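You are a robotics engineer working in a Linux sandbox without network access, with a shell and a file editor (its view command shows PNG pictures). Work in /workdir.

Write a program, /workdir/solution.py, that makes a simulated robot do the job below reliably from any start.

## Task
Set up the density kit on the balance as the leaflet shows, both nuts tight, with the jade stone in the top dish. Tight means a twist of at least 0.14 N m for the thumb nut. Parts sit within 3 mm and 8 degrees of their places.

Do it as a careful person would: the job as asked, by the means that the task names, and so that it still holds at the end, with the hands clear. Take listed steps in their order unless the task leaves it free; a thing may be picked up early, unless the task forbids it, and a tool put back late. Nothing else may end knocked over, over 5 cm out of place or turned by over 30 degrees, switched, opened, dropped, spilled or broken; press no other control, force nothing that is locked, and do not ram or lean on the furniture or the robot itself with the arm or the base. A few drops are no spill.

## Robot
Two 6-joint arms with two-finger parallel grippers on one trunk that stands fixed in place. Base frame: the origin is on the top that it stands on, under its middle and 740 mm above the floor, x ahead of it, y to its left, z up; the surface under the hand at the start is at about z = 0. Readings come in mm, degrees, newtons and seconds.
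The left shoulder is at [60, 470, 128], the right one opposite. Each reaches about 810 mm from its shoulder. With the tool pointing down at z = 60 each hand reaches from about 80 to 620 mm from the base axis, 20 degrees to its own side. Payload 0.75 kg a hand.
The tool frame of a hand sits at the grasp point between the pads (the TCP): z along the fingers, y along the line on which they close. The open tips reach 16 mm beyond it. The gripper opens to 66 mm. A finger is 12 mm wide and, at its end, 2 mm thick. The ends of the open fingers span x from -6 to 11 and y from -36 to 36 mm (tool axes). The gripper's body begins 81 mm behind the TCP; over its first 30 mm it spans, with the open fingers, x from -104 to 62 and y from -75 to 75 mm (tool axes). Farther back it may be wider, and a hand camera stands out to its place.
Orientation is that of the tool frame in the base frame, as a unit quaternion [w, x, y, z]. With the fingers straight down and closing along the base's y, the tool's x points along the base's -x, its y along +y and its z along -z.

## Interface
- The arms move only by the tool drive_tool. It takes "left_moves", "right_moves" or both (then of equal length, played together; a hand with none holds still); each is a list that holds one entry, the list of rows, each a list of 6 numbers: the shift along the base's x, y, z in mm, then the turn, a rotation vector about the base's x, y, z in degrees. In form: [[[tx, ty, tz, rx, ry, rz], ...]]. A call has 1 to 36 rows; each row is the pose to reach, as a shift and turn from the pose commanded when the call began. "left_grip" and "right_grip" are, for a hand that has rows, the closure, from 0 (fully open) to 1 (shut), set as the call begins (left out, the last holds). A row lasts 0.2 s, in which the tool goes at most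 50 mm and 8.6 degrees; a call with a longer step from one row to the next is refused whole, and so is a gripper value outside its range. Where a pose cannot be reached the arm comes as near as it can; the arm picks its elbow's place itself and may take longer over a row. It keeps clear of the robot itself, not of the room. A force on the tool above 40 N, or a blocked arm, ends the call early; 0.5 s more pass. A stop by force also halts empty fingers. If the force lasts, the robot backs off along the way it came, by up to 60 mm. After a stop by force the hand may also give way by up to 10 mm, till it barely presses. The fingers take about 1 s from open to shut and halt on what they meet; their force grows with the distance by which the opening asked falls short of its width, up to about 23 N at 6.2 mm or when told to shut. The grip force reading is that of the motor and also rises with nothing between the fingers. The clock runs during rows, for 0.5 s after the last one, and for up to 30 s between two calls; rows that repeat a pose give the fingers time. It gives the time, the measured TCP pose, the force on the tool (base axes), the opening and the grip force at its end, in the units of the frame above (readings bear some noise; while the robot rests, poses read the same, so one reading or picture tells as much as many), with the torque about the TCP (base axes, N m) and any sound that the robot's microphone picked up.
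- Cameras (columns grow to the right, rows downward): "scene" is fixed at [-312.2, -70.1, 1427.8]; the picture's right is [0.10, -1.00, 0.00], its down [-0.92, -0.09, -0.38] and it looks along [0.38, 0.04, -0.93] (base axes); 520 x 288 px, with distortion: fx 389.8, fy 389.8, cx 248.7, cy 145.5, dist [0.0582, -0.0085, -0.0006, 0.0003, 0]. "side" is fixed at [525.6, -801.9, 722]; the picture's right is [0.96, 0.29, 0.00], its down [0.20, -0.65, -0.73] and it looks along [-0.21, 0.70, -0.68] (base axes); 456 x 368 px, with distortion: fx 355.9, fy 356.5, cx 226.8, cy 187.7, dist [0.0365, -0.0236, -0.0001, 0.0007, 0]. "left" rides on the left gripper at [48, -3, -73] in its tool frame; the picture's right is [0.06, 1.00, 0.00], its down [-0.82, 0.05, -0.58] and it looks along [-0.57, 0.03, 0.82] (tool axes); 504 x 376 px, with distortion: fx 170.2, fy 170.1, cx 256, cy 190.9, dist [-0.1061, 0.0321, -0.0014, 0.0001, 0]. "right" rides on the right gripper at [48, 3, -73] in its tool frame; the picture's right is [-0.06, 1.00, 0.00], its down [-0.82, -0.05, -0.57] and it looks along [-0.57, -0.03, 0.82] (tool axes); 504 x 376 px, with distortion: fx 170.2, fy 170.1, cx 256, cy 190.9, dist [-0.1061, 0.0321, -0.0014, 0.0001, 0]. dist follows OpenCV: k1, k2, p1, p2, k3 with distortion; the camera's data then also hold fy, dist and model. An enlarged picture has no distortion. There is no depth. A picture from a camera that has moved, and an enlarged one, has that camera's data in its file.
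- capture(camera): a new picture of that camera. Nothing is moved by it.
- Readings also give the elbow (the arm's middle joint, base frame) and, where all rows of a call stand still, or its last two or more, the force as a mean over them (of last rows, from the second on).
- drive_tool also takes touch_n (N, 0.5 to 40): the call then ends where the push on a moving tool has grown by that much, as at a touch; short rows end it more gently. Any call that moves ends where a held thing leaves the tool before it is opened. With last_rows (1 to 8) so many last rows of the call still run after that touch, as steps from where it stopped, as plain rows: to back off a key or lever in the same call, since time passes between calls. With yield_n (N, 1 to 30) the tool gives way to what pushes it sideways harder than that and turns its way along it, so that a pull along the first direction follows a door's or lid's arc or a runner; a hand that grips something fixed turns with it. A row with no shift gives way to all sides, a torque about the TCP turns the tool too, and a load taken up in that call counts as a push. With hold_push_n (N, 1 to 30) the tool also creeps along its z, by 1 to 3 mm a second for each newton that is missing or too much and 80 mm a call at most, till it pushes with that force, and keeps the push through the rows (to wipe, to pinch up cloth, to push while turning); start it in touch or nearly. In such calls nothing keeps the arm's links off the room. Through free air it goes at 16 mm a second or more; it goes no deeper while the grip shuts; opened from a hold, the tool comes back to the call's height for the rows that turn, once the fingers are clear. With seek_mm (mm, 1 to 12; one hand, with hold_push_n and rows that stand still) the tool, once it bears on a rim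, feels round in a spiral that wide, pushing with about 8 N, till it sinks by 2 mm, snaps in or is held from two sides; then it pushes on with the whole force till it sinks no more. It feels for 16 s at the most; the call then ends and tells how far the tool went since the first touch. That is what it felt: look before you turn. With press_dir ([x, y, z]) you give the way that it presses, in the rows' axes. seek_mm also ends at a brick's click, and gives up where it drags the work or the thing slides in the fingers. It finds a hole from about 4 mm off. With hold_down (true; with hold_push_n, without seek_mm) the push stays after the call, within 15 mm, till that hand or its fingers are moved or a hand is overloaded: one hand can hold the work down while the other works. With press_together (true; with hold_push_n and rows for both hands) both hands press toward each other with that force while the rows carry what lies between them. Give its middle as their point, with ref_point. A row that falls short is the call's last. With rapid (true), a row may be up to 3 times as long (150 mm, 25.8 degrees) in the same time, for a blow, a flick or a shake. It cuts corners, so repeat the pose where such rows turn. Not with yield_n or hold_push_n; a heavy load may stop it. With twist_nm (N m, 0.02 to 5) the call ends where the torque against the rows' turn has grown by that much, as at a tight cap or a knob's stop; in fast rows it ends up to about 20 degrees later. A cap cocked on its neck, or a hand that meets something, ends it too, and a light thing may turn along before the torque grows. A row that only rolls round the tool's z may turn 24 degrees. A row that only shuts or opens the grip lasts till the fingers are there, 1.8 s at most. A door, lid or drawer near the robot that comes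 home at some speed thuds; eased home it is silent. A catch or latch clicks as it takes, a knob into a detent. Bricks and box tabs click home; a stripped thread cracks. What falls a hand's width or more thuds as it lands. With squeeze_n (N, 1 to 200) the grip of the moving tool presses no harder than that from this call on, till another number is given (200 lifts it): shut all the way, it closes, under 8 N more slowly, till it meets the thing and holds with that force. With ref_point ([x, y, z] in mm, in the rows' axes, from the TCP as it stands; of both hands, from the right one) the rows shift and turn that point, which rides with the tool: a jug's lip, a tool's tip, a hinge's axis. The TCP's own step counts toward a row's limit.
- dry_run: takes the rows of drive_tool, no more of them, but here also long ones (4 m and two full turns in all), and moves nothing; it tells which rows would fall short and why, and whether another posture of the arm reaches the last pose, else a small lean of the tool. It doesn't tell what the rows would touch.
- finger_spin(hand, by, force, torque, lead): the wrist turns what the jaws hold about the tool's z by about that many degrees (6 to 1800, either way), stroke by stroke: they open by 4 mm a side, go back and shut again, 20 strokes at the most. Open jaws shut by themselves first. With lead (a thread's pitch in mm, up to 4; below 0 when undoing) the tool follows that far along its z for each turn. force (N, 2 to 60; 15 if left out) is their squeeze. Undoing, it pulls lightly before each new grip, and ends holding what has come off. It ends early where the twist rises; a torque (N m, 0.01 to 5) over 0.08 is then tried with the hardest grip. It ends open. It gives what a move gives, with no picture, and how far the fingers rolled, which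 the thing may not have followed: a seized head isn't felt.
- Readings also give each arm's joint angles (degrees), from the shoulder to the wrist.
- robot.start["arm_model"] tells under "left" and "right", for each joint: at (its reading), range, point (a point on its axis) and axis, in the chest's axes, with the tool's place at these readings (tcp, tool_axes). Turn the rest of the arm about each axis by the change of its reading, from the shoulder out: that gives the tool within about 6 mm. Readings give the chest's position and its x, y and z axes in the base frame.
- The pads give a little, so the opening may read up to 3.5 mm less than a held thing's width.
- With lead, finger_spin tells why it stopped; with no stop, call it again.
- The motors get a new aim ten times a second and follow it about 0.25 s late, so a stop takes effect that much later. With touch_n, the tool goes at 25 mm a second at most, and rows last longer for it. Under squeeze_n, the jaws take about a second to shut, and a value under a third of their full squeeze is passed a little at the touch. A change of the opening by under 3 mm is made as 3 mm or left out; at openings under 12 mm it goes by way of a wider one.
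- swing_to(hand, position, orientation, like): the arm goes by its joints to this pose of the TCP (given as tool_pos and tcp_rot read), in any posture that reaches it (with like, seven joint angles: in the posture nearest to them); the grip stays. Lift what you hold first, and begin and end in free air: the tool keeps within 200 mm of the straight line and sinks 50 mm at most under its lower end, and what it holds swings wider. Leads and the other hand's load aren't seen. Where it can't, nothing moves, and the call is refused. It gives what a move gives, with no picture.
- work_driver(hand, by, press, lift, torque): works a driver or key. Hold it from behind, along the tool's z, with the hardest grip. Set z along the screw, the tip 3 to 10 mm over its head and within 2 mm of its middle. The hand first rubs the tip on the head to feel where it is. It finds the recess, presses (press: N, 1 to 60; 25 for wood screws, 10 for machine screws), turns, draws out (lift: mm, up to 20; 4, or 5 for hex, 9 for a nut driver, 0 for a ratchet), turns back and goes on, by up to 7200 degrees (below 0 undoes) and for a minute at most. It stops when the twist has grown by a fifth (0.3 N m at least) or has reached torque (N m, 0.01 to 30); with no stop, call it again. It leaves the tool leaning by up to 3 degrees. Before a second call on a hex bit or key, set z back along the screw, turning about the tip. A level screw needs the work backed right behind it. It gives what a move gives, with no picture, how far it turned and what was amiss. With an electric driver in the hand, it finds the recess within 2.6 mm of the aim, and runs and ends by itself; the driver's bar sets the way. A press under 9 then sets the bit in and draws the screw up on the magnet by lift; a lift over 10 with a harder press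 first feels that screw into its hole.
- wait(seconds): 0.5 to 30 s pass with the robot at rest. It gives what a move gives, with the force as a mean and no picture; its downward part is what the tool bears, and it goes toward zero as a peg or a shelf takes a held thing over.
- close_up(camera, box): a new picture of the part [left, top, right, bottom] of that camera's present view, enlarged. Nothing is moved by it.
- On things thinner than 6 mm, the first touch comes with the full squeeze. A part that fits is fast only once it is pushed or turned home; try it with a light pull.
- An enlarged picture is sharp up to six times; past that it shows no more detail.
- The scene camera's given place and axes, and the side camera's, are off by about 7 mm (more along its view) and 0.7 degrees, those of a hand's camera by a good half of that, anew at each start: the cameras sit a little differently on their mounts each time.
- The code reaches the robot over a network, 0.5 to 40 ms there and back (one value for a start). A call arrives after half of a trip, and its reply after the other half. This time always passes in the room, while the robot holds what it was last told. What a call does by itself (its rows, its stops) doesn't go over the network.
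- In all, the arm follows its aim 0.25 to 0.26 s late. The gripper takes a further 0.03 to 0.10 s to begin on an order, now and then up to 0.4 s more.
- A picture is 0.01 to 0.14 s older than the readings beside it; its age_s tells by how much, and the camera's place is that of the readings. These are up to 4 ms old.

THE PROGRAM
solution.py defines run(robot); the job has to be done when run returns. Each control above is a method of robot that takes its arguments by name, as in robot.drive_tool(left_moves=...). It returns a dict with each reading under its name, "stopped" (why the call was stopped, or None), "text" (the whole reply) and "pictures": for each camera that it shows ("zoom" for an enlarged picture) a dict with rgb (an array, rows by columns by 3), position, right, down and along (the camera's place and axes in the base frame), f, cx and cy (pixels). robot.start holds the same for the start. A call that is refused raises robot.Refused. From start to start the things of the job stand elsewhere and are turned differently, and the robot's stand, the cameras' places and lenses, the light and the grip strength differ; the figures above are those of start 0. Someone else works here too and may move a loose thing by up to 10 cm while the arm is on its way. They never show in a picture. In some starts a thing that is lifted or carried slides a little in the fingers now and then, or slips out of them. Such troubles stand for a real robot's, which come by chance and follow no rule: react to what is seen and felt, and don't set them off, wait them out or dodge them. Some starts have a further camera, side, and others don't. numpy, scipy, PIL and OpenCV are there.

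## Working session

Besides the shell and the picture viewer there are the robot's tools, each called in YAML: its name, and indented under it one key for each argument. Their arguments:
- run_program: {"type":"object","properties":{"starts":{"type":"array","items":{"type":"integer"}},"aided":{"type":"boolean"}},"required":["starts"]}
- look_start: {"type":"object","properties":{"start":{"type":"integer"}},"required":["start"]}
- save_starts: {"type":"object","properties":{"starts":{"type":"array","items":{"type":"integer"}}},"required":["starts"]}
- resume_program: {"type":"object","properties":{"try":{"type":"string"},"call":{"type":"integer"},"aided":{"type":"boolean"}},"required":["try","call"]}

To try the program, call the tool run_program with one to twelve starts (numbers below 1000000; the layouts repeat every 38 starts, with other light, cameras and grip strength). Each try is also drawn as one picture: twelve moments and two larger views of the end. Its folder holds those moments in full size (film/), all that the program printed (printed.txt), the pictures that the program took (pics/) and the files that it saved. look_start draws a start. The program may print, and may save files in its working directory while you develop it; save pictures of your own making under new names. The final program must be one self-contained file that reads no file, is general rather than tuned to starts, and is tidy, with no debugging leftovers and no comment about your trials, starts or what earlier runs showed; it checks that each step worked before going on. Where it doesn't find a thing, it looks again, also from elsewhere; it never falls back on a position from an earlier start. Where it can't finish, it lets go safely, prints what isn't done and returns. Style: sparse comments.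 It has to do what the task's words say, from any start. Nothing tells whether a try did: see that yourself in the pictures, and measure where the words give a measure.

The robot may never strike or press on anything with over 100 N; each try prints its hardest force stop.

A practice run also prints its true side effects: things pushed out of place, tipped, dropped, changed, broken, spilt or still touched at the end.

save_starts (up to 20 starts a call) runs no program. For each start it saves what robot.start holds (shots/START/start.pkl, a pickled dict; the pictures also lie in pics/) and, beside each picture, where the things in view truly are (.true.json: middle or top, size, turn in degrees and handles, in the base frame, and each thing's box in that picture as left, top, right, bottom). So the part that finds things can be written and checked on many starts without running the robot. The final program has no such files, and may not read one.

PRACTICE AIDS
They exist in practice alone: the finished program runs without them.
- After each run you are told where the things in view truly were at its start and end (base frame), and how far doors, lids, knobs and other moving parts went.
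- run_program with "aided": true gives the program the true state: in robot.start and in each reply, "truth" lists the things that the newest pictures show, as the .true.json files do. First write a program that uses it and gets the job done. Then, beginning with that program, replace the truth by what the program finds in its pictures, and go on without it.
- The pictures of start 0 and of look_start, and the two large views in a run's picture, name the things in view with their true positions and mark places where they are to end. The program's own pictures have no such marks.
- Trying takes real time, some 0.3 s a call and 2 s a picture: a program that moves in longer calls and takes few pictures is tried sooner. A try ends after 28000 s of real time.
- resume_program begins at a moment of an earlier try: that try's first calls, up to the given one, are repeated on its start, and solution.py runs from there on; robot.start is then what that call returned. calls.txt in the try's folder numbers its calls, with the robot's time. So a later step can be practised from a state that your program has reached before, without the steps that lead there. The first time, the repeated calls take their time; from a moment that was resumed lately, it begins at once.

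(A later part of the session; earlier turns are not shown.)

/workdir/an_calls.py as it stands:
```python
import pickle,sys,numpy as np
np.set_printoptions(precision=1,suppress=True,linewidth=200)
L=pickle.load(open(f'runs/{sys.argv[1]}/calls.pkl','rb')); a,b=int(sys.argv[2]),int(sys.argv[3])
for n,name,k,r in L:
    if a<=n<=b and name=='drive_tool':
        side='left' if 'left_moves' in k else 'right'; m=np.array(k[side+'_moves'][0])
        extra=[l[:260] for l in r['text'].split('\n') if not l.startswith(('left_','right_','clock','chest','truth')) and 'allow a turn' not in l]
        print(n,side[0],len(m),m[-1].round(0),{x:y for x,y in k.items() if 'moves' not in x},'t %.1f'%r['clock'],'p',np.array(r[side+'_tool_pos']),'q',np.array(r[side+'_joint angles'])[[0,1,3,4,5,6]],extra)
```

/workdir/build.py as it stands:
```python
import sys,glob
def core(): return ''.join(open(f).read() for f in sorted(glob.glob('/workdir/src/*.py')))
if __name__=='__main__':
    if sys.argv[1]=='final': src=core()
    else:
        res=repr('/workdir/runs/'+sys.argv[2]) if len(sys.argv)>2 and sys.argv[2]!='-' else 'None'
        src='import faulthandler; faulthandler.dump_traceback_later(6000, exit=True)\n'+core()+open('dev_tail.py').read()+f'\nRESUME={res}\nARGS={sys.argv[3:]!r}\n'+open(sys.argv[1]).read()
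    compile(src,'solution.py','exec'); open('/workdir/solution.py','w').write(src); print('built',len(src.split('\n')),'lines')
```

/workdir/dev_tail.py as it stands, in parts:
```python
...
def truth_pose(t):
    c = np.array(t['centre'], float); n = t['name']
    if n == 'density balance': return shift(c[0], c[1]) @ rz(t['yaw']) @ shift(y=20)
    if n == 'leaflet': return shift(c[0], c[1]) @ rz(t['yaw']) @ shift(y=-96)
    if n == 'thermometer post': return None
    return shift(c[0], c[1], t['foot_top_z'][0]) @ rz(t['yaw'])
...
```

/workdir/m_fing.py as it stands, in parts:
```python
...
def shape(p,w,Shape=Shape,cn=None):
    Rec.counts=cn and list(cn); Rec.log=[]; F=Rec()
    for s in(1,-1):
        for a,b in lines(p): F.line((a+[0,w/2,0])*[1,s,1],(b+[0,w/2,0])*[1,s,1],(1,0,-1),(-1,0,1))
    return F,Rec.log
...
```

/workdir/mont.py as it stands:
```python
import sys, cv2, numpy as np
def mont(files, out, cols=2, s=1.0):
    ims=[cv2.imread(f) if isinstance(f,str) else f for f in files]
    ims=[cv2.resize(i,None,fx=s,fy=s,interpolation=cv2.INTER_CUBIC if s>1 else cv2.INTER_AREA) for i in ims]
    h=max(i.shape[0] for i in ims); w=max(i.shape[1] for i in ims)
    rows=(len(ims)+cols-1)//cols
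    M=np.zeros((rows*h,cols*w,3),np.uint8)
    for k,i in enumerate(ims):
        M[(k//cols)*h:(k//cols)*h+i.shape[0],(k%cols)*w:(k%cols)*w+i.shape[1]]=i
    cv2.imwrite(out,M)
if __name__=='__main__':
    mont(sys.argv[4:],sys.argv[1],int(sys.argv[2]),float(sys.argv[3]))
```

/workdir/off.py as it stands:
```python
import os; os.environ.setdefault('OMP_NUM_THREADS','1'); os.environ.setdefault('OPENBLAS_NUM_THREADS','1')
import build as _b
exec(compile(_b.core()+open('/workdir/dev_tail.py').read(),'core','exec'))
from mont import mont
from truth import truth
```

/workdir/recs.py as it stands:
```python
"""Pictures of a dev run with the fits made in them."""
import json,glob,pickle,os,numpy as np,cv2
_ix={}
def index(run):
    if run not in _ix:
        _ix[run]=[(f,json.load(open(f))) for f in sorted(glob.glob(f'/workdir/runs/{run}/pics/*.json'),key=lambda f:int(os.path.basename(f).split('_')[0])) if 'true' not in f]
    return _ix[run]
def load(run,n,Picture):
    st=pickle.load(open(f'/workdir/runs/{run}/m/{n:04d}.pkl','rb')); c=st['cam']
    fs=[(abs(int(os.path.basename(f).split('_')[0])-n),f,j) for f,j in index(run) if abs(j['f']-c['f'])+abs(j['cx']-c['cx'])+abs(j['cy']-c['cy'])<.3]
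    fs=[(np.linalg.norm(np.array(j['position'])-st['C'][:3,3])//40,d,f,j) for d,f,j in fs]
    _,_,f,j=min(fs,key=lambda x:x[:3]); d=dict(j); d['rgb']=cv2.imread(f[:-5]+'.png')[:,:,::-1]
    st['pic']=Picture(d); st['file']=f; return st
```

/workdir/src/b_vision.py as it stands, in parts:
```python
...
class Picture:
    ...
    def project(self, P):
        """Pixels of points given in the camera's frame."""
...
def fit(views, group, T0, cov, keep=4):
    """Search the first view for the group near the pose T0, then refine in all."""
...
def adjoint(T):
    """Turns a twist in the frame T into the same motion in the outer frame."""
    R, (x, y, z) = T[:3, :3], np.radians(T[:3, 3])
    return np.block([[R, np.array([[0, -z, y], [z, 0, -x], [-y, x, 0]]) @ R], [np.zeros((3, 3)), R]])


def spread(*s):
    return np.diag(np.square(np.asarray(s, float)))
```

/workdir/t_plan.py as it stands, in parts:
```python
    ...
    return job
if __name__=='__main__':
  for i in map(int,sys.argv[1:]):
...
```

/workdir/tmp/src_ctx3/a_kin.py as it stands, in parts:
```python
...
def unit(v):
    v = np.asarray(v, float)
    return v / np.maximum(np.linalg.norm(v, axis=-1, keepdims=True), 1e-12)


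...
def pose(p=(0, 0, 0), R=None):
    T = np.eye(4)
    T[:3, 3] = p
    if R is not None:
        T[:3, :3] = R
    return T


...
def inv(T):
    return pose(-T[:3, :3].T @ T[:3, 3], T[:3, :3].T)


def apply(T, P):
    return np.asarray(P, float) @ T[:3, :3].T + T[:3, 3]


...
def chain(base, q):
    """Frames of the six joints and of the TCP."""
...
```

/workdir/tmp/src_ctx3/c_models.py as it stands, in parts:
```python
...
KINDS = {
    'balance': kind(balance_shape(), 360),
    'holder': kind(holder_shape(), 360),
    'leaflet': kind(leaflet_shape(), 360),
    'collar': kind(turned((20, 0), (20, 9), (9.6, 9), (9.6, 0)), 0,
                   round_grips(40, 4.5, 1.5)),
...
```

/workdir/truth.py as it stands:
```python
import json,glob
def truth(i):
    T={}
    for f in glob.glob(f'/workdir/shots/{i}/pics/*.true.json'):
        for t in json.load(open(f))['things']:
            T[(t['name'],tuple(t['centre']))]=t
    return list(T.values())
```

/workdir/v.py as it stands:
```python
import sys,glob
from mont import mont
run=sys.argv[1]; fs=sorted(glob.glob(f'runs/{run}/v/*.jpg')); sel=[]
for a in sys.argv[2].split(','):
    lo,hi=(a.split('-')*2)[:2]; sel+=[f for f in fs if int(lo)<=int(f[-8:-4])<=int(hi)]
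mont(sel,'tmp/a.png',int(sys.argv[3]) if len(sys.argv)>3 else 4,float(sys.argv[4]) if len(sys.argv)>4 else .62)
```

```bash
cd /workdir; python3 an_calls.py 012_start1 146 167 | cut -c1-330; python3 - <<'E'
import pickle
L=pickle.load(open('runs/012_start1/calls.pkl','rb'))
print([r['text'] for n,a,k,r in L if n==153][0][:900])
E
```

```text
146 l 1 [0. 0. 0. 0. 0. 0.] {'left_grip': 0.24242424242424243} t 218.0 p [223.  -29.4 163. ] q [72.3 37.5 46.2 -1.  97.1 25.8] []
147 l 21 [   7.  458. -104.   -4.   -9.   47.] {} t 222.8 p [228.8 426.8  64.9] q [ 19.5 -33.7 153.5  -5.7  51.7  23.4] []
149 l 8 [  0.  -2. -26.   0.   1.  -0.] {} t 225.3 p [230.5 426.   41.6] q [ 19.8 -28.7 155.9  -6.6  45.   24.9] []
151 l 7 [  0.   1. -17.  -0.  -0.   0.] {} t 227.4 p [230.2 426.4  25. ] q [ 19.5 -25.7 158.2  -7.2  39.1  26. ] []
153 l 7 [ 0. -1. -7. -0. -0. -1.] {} t 228.8 p [230.4 425.6  24.2] q [ 19.8 -25.5 158.2  -7.3  38.8  26.4] ["left hand out of reach, approached as far as the arm can: row 3 (row 3: the arm would meet the robot's body; short by 4.0 mm and 0.0 degrees)"]
154 l 10 [-1.  2. -1.  0.  0.  0.] {} t 231.3 p [229.6 426.8  24.6] q [ 19.3 -25.7 158.2  -6.9  39.2  25.7] []
155 l 10 [-1. -0. -1.  0.  0. -0.] {} t 233.8 p [228.7 426.3  24. ] q [ 19.5 -25.5 158.2  -6.8  39.3  25.2] []
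156 l 10 [-0. -0. -1.  0. -0. -0.] {} t 236.4 p [228.2 426.8  24. ] q [ 19.5 -25.7 158.3  -6.9  39.3  25.5] []
157 l 10 [-0. -0. -1.  0. -0. -0.] {} t 238.9 p [228.1 426.5  24.2] q [ 19.7 -25.9 158.4  -7.   39.3  25.6] []
158 l 10 [ 0.  0. -1.  0.  0.  0.] {} t 241.4 p [228.2 426.4  24.5] q [ 19.9 -25.9 158.4  -7.3  39.3  26.2] []
159 l 1 [0. 0. 0. 0. 0. 0.] {'left_grip': 1.0} t 242.6 p [228.1 426.4  24.2] q [ 19.9 -25.9 158.4  -7.3  39.2  26.2] []
160 l 11 [ 1. -0. 60. -0. -1.  0.] {} t 245.3 p [225.1 428.5  76.4] q [ 20.1 -35.5 151.9  -6.1  56.2  24.4] []
162 l 25 [ -11. -433.  180.    1.    1.  -92.] {} t 251.6 p [218.7  -4.7 255.6] q [ 70.7  26.2  47.8   2.2  98.6 -19.5] []
165 l 9 [ 2.  6.  0. -2. -1.  0.] {} t 255.1 p [221.   -4.9 241.2] q [ 70.5  25.4  51.9   1.9  95.2 -20. ] []
167 l 10 [-0. -0. -8. -0. -0. -0.] {} t 258.2 p [219.8  -5.2 233.6] q [ 70.6  24.8  54.5   2.   93.1 -20.5] []
clock: 228.8
left_tool_pos: [230.4, 425.6, 24.2]
left_tcp_rot: [0.085, -0.011, 0.996, 0.012]
left_force: [0.3, 0.8, 3.7]
left_torque: [0.07, 0.23, 0.07]
left_grip_width: 49.9
left_finger_force: 0.0
left_joint angles: [19.8, -25.5, 0.0, 158.2, -7.3, 38.8, 26.4]
left_elbow: [-11.0, 495.1, 423.9]
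left hand out of reach, approached as far as the arm can: row 3 (row 3: the arm would meet the robot's body; short by 4.0 mm and 0.0 degrees)
right_tool_pos: [300.9, -503.2, 302.0]
right_tcp_rot: [0.051, -0.002, 0.999, -0.019]
right_force: [0.6, -0.1, -0.2]
right_torque: [-0.01, 0.02, 0.01]
right_grip_width: 65.9
right_finger_force: 0.0
right_joint angles: [-6.6, -24.1, 0.0, 99.8, -1.5, 98.4, -7.2]
right_elbow: [-8.1, -462.0, 426.2]
left joints allow a turn about the tool's z of: [50.0, -30.0]
chest position: [0.1, 0.2, 127.9]
chest axes: [[1.0, 0.0, 0.0], [0.0, 1.0, 0.0], [0.0, 0.0, 1.0]]
```

```bash
cd /workdir; grep -v "    fit" runs/012_start16/log.txt | tail -22 | grep -E "^ *[0-9]+ +[0-9]+ " | cut -c1-200; python3 - <<'E'
import pickle
L=pickle.load(open('runs/012_start16/calls.pkl','rb'))
print(L[-1][3]['text'][:700])
E
L(){ grep -v "    fit" runs/012_start$1/log.txt | grep -E "^ *[0-9]+ +[0-9]+ " | awk "/STEP $2 /{f=1} f" | cut -c1-150 | sed 's/see_seat> (True, True)/ss/' | head -$3; }; echo == 19; L 19 1 24; echo == 10; L 10 1 12
```

```text
  98   220 pick left bar tilt 0 q [-53. -17. 153.   0.  44. -68.]
 100   233 STOPPED stopped in row 27 (left hand): the arm was blocked (upper arm on something outside); the commanded pose is now the measured one
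 100   233 Traceback (most recent call last):
 100   233 END clock 130.2 cpu 12
clock: 130.2
left_tool_pos: [178.8, 313.6, 85.1]
left_tcp_rot: [-0.013, -0.126, 0.992, 0.014]
left_force: [0.1, 1.2, -3.2]
left_torque: [-0.11, -0.13, 0.0]
left_grip_width: 50.1
left_finger_force: 0.0
left_joint angles: [52.3, -22.5, 0.0, 141.0, 0.6, 63.6, 66.4]
left_elbow: [23.0, 516.9, 428.0]
right_tool_pos: [294.5, -502.6, 304.5]
right_tcp_rot: [0.038, -0.031, 0.999, -0.01]
right_force: [1.3, -0.3, 3.2]
right_torque: [0.04, 0.21, 0.0]
right_grip_width: 66.1
right_finger_force: 0.0
right_joint angles: [-7.6, -24.2, 0.0, 99.2, -0.5, 100.5, -11.2]
right_elbow: [-8.0, -461.2, 426.0]
left joints allow a turn about the tool's z of: [240.0, -100.0]
the left upper arm leant on something, up to 51
== 19
  86   149 === STEP 1 frame
  86   150 pick left frame tilt 40 q [-48.  -0. 121.  48.  40. -80.]
  93   171 settle> True [-0.34  0.34 -0.54 -0.05  0.23  0.01]
  96   177 settle> True [ 0.14 -0.42  0.23 -0.08  0.19 -0.09]
  96   177 close_on [-0.3  -0.4  -0.07  0.12  0.19  0.01]
  97   179 close_on> width 9.2
  99   185 insert left frame q [-72.  36.  55.  38.  75. -74.]
 101   202 see_seat> (False, True) [ 1.    0.61 30.25  0.19 -0.29 -0.32] sd [0.33 2.01 0.81] F [4.2, -13.5, 1.3]
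 102   204 see_seat> (False, True) [ 0.81  0.58 30.22  0.18 -0.24 -0.32] sd [0.27 2.04 0.65] F [4.2, -13.5, 1.3]
 104   210 see_seat> (False, True) [-0.58  0.45 15.22  0.09  0.12 -0.29] sd [0.29 2.1  0.62] F [3.5, -12.2, -0.4]
 106   218 see_seat> (False, True) [ 0.69 -4.75 10.84 -0.42  0.37  0.46] sd [0.29 2.55 0.59] F [0.5, -0.4, 3.9]
 108   226 see_seat> (False, True) [ 0.2   1.35  6.55  0.11 -0.14  0.18] sd [0.31 2.94 0.57] F [-0.9, 0.6, -0.3]
 112   237 see_seat> (False, True) [-0.54  0.95  2.22 -0.02 -0.02 -0.11] sd [0.33 2.98 0.58] F [3.0, -9.6, -0.1]
 112   237 sink> 2.2
 114   246 see_seat> (False, True) [ 0.59  1.31 -4.58  0.02 -0.29 -0.2 ] sd [0.32 3.32 0.57] F [-2.1, 6.2, -1.8]
 118   256 CHECKPOINT 1 call 118
 118   256 === STEP 8 bar
 118   256 pick left bar tilt 40 q [ -5.  -6. 156. -45.  57. 146.]
 122   291 Traceback (most recent call last):
 122   291 END clock 154.7 cpu 23
== 10
  79   150 === STEP 1 frame
  79   150 pick left frame tilt 20 q [-55.   4. 109.  19.  57. -64.]
  86   174 settle> True [-0.37 -0.73 -1.57  0.07  0.1   0.11]
  90   183 settle> True [ 0.36  0.1  -0.72 -0.04  0.23 -0.12]
  90   183 close_on [-0.14  0.12  0.82  0.08  0.23  0.1 ]
  91   185 close_on> width 9.1
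  93   191 insert left frame q [-82.  29.  61.  -4.  71.  14.]
  94   197 STOPPED stopped in row 7 (left hand): the held thing left the tool; the commanded pose is now the measured one
  94   197 Traceback (most recent call last):
  94   197 END clock 113.6 cpu 7
```

```bash
cd /workdir; python3 - <<'E'
import pickle,glob,numpy as np
from off import *
rows=[]
for f in sorted(glob.glob('runs/01[12]_start*/calls.pkl')):
    best={}
    for n,name,k,r in pickle.load(open(f,'rb')):
        for side,sg in (('left',1),('right',-1)):
            if side+'_joint angles' in r:
                q=np.array(r[side+'_joint angles'])[[0,1,3,4,5,6]]; q[[0,3,5]]*=-sg
                c=apply(chain(np.array([60,470*sg,128.]),q)[1],(0,0,300))
                if sg*c[1]>best.get(side,(0,))[0]: best[side]=(sg*c[1],c,q[:2])
    print(f[5:17].split('/')[0],*['%s %s %s'%(s,b[1].round(0),b[2].round(0)) for s,b in best.items() if b[0]>525])
E
python3 -c "
from mont import mont; import glob
mont([glob.glob(f'shots/{i}/pics/*{c}.png')[0] for i,c in ((16,'scene'),(16,'side'),(19,'scene'),(0,'side')) if glob.glob(f'shots/{i}/pics/*{c}.png')],'tmp/a.png',2,1.6)"
```

```text
011_start11 left [-10. 539. 411.] [-44. -19.] right [  -9. -540.  411.] [ 45. -19.]
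011_start12 left [ 18. 577. 405.] [-69. -23.] right [ -10. -540.  411.] [ 45. -19.]
011_start13 left [ 64. 617. 389.] [-92. -29.] right [  -9. -540.  411.] [ 45. -19.]
011_start15 left [ -9. 538. 412.] [-45. -19.] right [ -10. -540.  411.] [ 45. -19.]
011_start18 left [ -8. 538. 412.] [-45. -19.] right [ -10. -540.  411.] [ 45. -19.]
011_start19 left [ -8. 538. 412.] [-45. -19.] right [ -10. -540.  411.] [ 45. -19.]
011_start2 left [ 30. 541. 418.] [-67. -15.] right [  -8. -537.  412.] [ 45. -18.]
011_start3 left [ -9. 538. 412.] [-45. -19.] right [  -9. -540.  411.] [ 45. -19.]
011_start4 left [ -8. 538. 412.] [-45. -19.] right [ -39. -559.  397.] [ 42. -26.]
011_start6 left [ -9. 538. 412.] [-45. -19.] right [ -11. -540.  411.] [ 45. -19.]
011_start7 left [ -9. 538. 412.] [-45. -19.] right [  -8. -539.  412.] [ 45. -19.]
011_start8 left [ 70. 619. 388.] [-94. -30.] right [ -57. -546.  394.] [ 33. -28.]
012_start0 left [ -7. 537. 413.] [-45. -18.] right [  -9. -539.  412.] [ 45. -19.]
012_start1 left [ 37. 551. 416.] [-74. -16.] right [  -9. -539.  412.] [ 45. -19.]
012_start10 left [ -7. 537. 412.] [-45. -18.] right [  -9. -538.  412.] [ 44. -19.]
012_start12 left [ 20. 577. 406.] [-69. -22.] right [ -10. -540.  411.] [ 45. -19.]
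012_start14 left [ -9. 538. 412.] [-45. -19.] right [ -10. -540.  411.] [ 45. -19.]
012_start15 left [-10. 539. 411.] [-45. -19.] right [  -9. -540.  411.] [ 45. -19.]
012_start16 left [-10. 561. 405.] [-52. -22.] right [ -10. -541.  411.] [ 45. -19.]
012_start17 left [ -9. 538. 412.] [-45. -19.] right [  -9. -540.  411.] [ 45. -19.]
012_start19 left [ -8. 538. 412.] [-45. -19.] right [ -10. -541.  411.] [ 45. -19.]
012_start2 left [ 28. 541. 418.] [-66. -15.] right [  -8. -538.  412.] [ 45. -19.]
012_start5 left [ -8. 537. 412.] [-45. -19.] right [  -9. -539.  412.] [ 45. -19.]
012_start9 left [ -9. 539. 412.] [-45. -19.] right [ -10. -540.  411.] [ 45. -19.]
```

View /workdir/tmp/a.png

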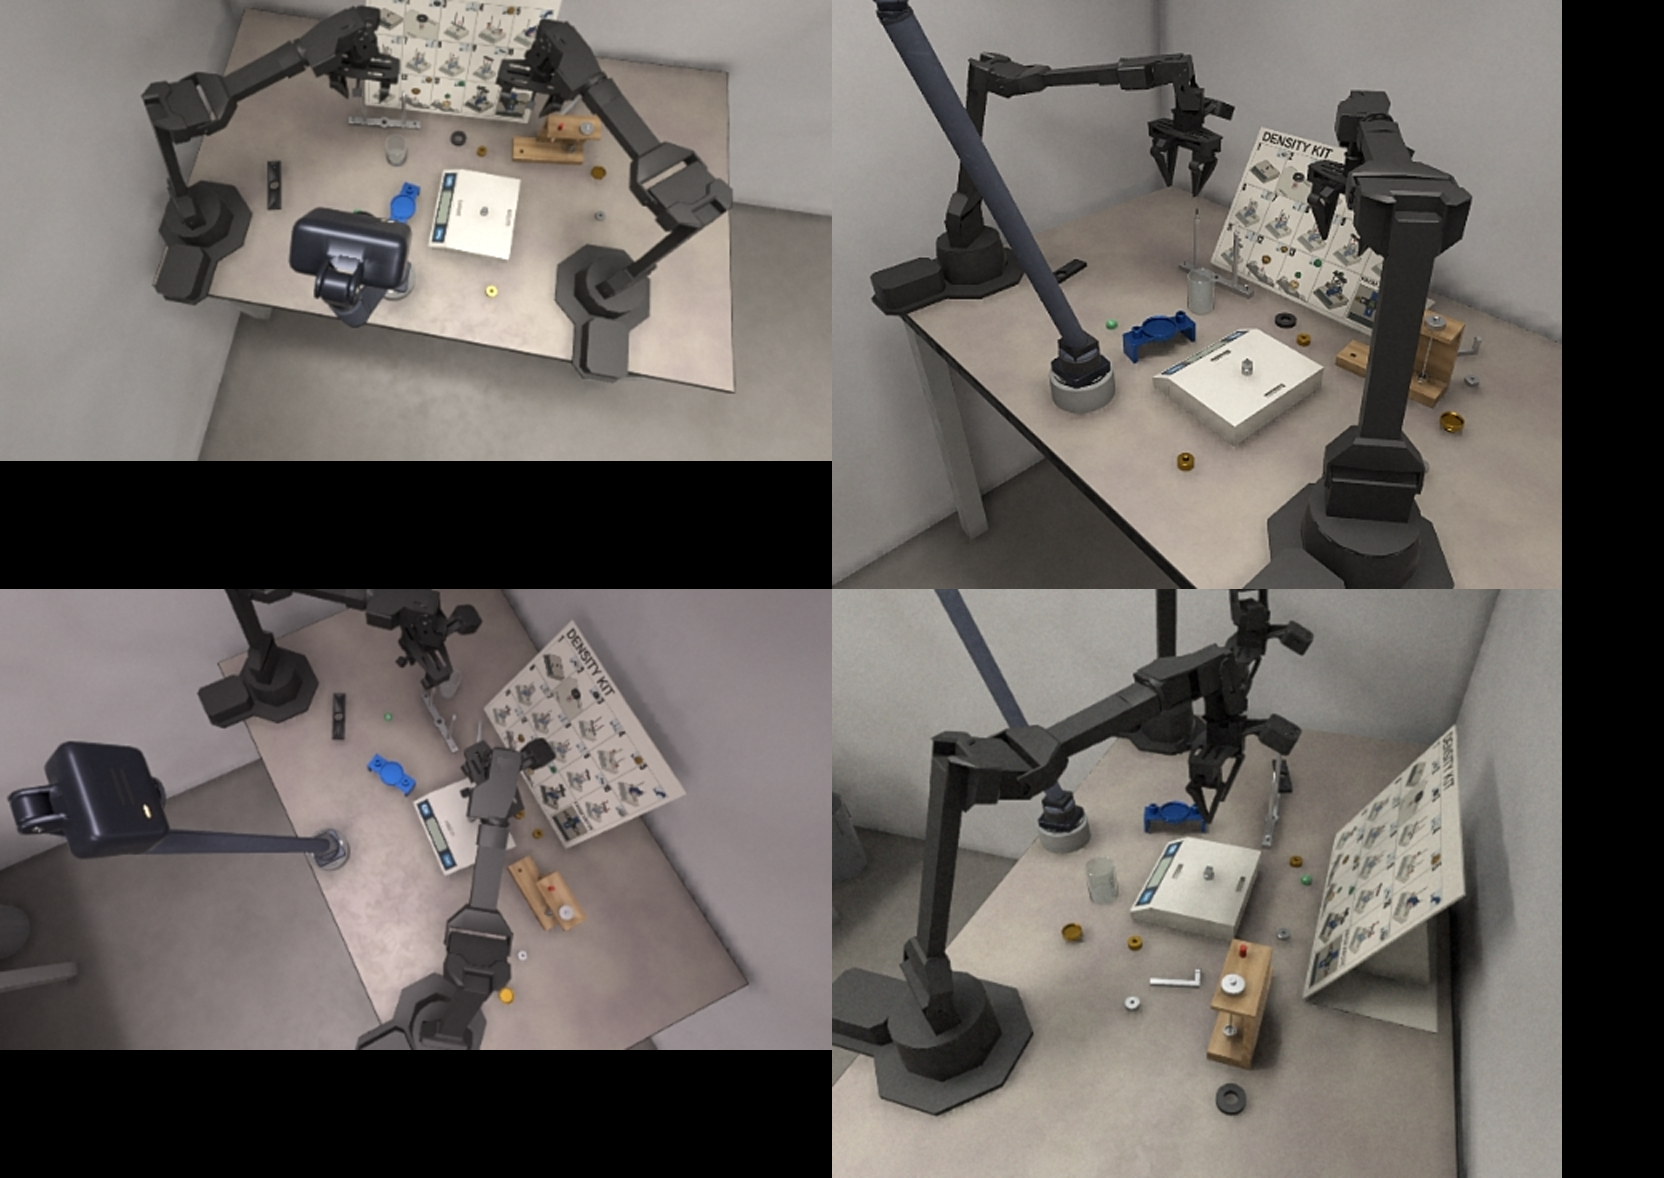

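```bash
cd /workdir; python3 v.py 012_start19 95,99,101,102,106,118 3 .8; grep "fit frame" runs/012_start19/log.txt | head -12 | cut -c1-120
```

```text
  91   168     fit frame 0.66 n299 odd 1.0 [-0.48 -0.67 -1.74  0.23 -0.11 -0.19]
  93   171     fit frame 0.66 n595 odd 0.7 [-0.28 -0.12 -0.78  0.06  0.02  0.  ]
  95   174     fit frame 0.64 n659 odd 0.9 [-0.36  0.09 -0.42 -0.11  0.05 -0.05]
  99   185     fit frame 0.62 n629 odd 0.2 [ 0.93 -0.15 -0.56 -0.03 -0.44 -0.1 ]
 101   202     fit frame 0.30 n460 odd 12.4 [ 0.26  8.6   0.52  4.7  -0.12 -0.18]
 102   204     fit frame 0.23 n721 odd 1.4 [ 0.39  1.01  0.    0.33 -0.13 -0.  ]
 104   210     fit frame 0.30 n707 odd 12.5 [ 0.72  6.66  0.36  2.7  -0.31 -0.31]
 106   218     fit frame 0.28 n689 odd 9.0 [-0.05 10.11  0.99  5.06  0.07  0.09]
 108   226     fit frame 0.27 n699 odd 4.3 [0.   8.2  0.43 4.26 0.03 0.12]
 112   237     fit frame 0.30 n686 odd 9.0 [-0.04  8.89  0.66  5.16  0.07  0.19]
 114   246     fit frame 0.29 n676 odd 7.0 [ 0.08 10.21  0.91  4.83  0.06 -0.39]
 118   256     fit frame 0.25 n379 odd 7.3 [1.37 1.15 0.17 0.09 0.9  0.66]
```

View /workdir/tmp/a.png

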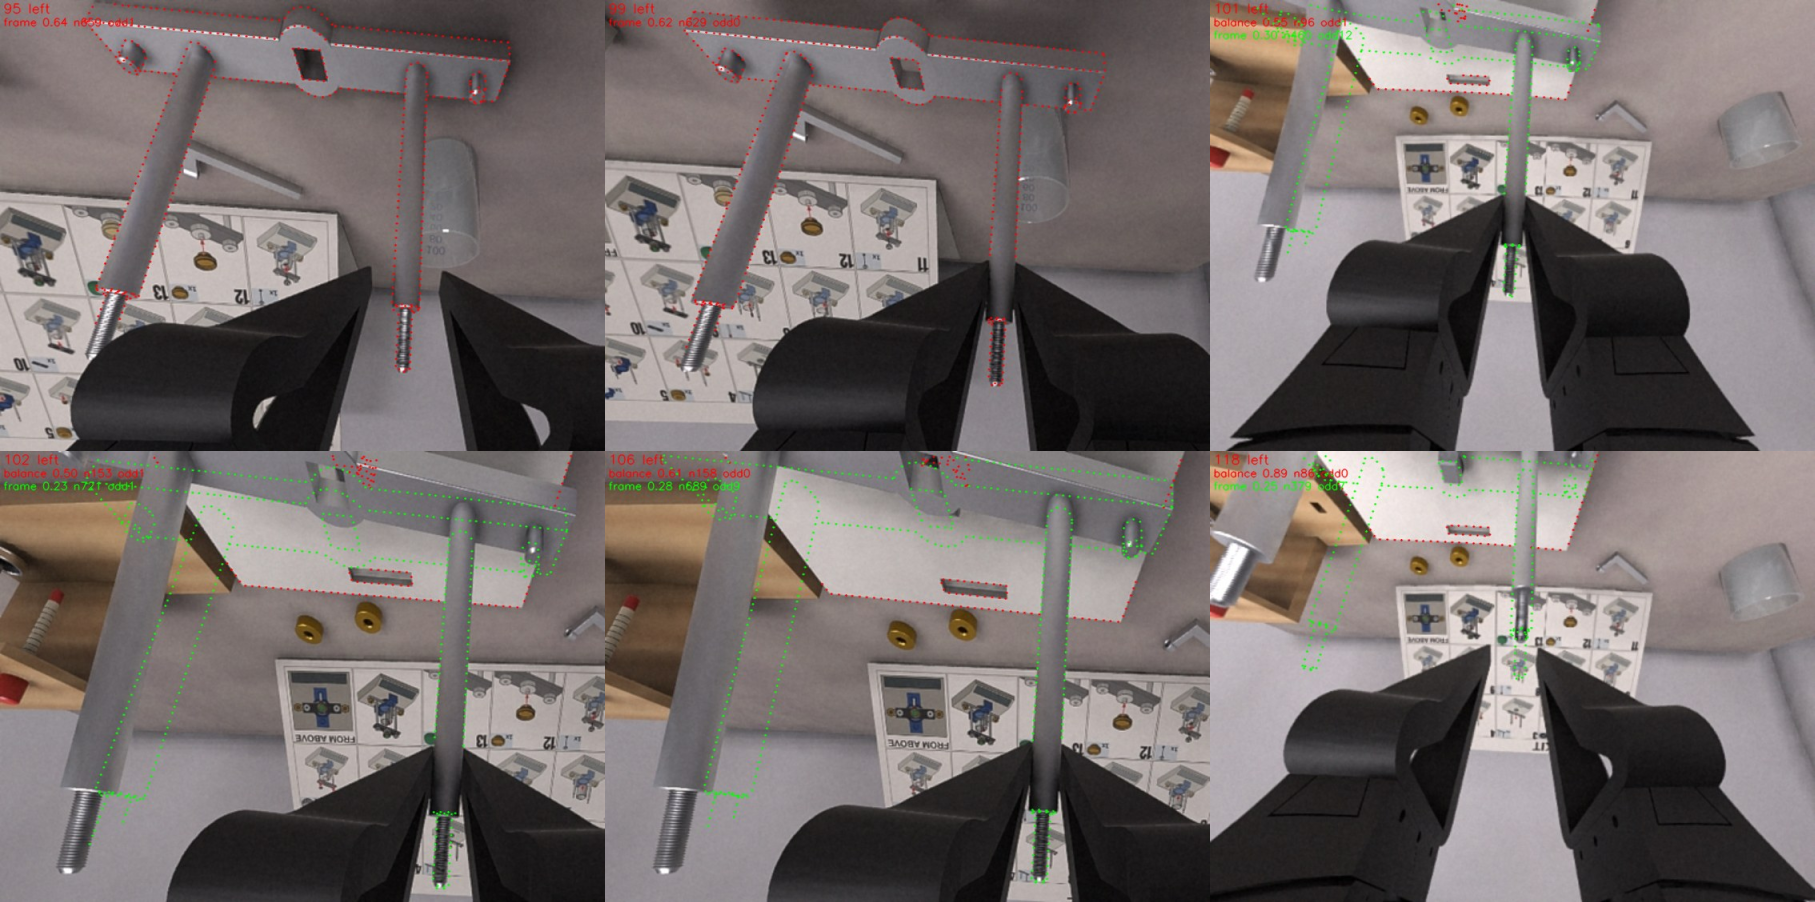

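```bash
cd /workdir
cat > svy.py <<'E'
from off import *
import glob
def survey(i):
    f=(glob.glob(f'/workdir/runs/012_start{i}/survey.pkl')+glob.glob(f'/workdir/runs/011_start{i}/survey.pkl'))[0]
    S=pickle.load(open(f,'rb')); S['start']=pickle.load(open(f.replace('survey','start'),'rb'))
    for s in S['shots']: s['data']['rgb']=cv2.imdecode(s['data']['rgb'],1)
    groups=[]
    for s in S['shots']:
        if not s['zoom']: groups.append(dict(wide=s,tiles=[]))
        else: groups[-1]['tiles'].append(s['data'])
    S['groups']=groups
    return S
def stitch(tiles):
    f=tiles[0]['f']; h,w=tiles[0]['rgb'].shape[:2]
    low=np.min([(-np.array([t['cx'],t['cy']]))*f/t['f'] for t in tiles],0); high=np.max([(np.array([w,h])-[t['cx'],t['cy']])*f/t['f'] for t in tiles],0)
    size=tuple(int(a) for a in high-low); total,weight=0,1e-6
    ramp=np.outer(*[np.minimum(np.arange(n)+1,n-np.arange(n)) for n in (h,w)]).astype(np.float32)[...,None]
    for t in tiles:
        k=f/t['f']; M=np.array([[k,0,-low[0]-k*t['cx']],[0,k,-low[1]-k*t['cy']]])
        part=cv2.warpAffine(np.dstack([t['rgb']*ramp,ramp]),M,size); total=total+part[...,:3]; weight=weight+part[...,3:]
    return dict(tiles[0],rgb=(total/weight).astype(np.uint8),cx=-low[0],cy=-low[1])
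if __name__=='__main__':
    ims=[]
    for i,g in ((6,0),(16,0),(6,1),(16,4)):
        S=survey(i); G=S['groups'][g]; print(i,len(G['tiles']),sorted({t['f'] for t in G['tiles']}),G['wide']['data']['f'])
        im=stitch(G['tiles'])['rgb'][:,:,::-1]; print(im.shape); ims.append(cv2.resize(im,(900,int(900*im.shape[0]/im.shape[1])),interpolation=cv2.INTER_AREA))
    mont(ims,'tmp/a.png',2,1)
E
python3 svy.py
```

```text
6 12 [1553.2, 1556.1, 1557.1, 1557.9, 1559.7, 1565.1] 384.2
(1003, 1368, 3)
16 16 [1554.1, 1554.5, 1555.8, 1556.3, 1558.3, 1558.6, 1560.9, 1563.4, 1565.5, 1567.7] 300.4
(1008, 1555, 3)
6 4 [339.3, 339.8, 340.7, 340.9] 170.2
(692, 931, 3)
16 4 [339.3, 339.8, 340.7, 340.9] 170.2
(692, 931, 3)
```

View /workdir/tmp/a.png

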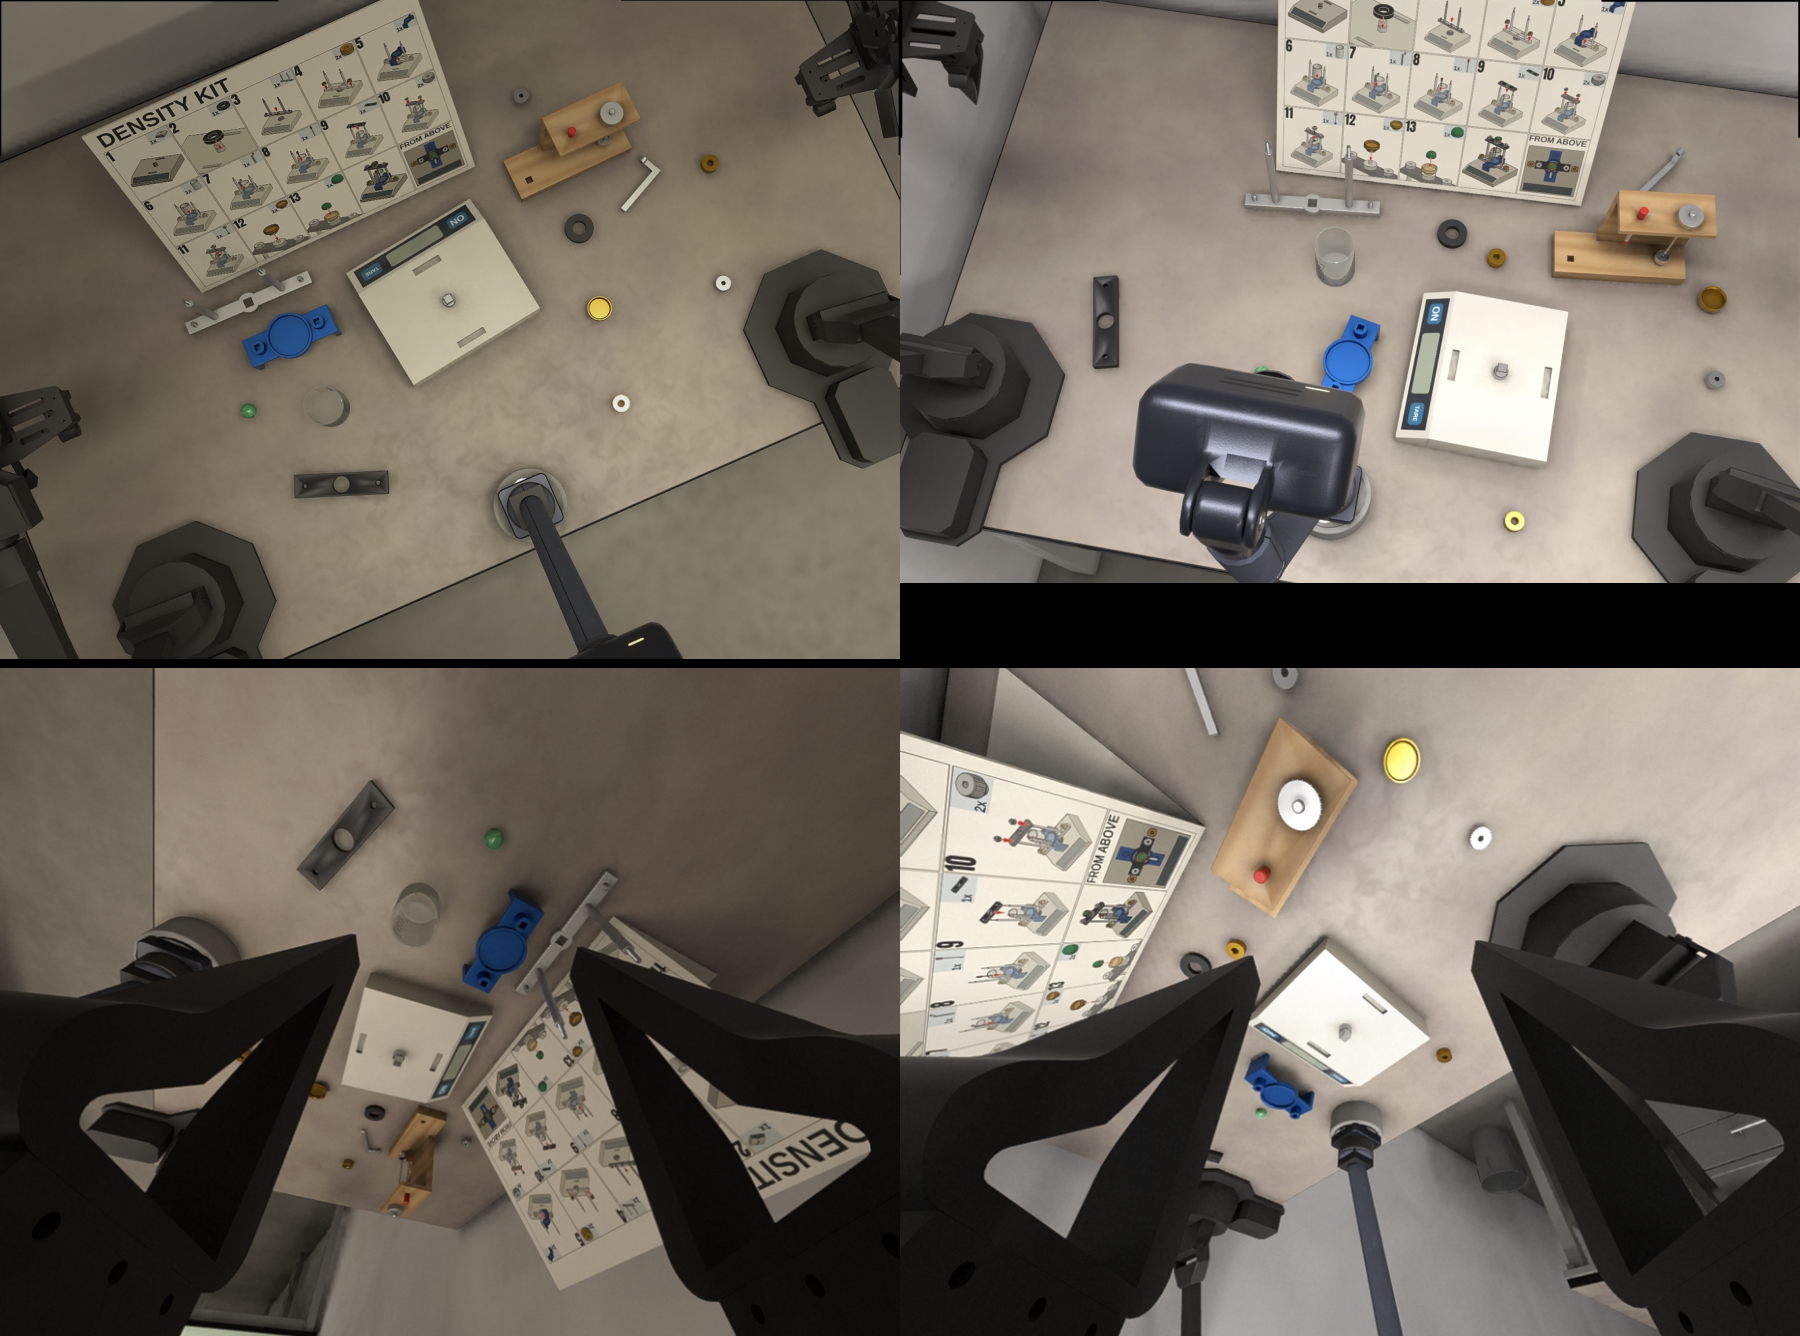

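```bash
cd /workdir; cat > m_leaf.py <<'E'
from svy import *
ims=[];cells=[]
for i in range(20):
    S=survey(i); t=[t for t in S['truth'] if t['name']=='leaflet']
    if not t: print(i,'none'); continue
    t=t[0]; pic=Picture(stitch(S['groups'][0]['tiles'])); T=truth_pose(t)
    C=pic.given; A=adjoint(inv(T)@C)
    f=fit([(pic,C,[])],[(KINDS['leaflet'].shape,np.eye(4))],T,A@spread(7,7,14,.7,.7,.7)@A.T+spread(3,3,1,1,.3,1),8)
    print(i,t['size'],np.round(t['centre']),t['yaw'],'%.2f n%d'%(f.score,f.count),end=' | ')
    xs,ss=np.meshgrid(np.arange(-220,220,.5),np.arange(325,-10,-.5)); d=unit([0,170,264])
    P=np.stack([xs,ss*d[1],1+ss*d[2]],-1); u=pic.project(apply(inv(C)@f.T,P)).astype(np.float32)
    im=cv2.remap(pic.rgb,u,None,cv2.INTER_CUBIC)[:,:,::-1]; im=np.clip(im*(230/np.percentile(im,90)),0,255).astype(np.uint8)
    if i in(6,3): ims.append(im)
    cells.append(im[455:660,520:860])
mont(ims,'tmp/b.png',2,1); mont(cells,'tmp/c.png',5,1)
a,b=cv2.imread('tmp/b.png'),cv2.imread('tmp/c.png'); w=max(a.shape[1],b.shape[1]); cv2.imwrite('tmp/a.png',np.vstack([np.pad(x,((0,0),(0,w-x.shape[1]),(0,0))) for x in (a,b)]))
E
python3 m_leaf.py
```

```text
0 none
1 none
2 [420.0, 193.0, 265.0] [625. -22. 133.] -91.0 0.67 n441 | 3 [420.0, 193.0, 265.0] [619. -50. 133.] -90.0 0.88 n269 | 4 [420.0, 193.0, 265.0] [600. -86. 133.] -91.0 0.85 n221 | 5 none
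6 none
7 [420.0, 193.0, 265.0] [619. -50. 133.] -90.0 0.66 n336 | 8 [420.0, 193.0, 265.0] [617. -65. 133.] -89.0 0.80 n301 | 9 none
10 none
11 none
12 [420.0, 193.0, 265.0] [621. -52. 133.] -90.0 0.88 n322 | 13 [420.0, 193.0, 265.0] [577.  18. 133.] -100.0 0.85 n228 | 14 none
15 [420.0, 193.0, 265.0] [619. -50. 133.] -90.0 0.62 n532 | 16 none
17 none
18 [420.0, 193.0, 265.0] [560. -93. 133.] -89.0 0.80 n271 | 19 [420.0, 193.0, 265.0] [622. -40. 133.] -90.0 0.77 n540 | 
```

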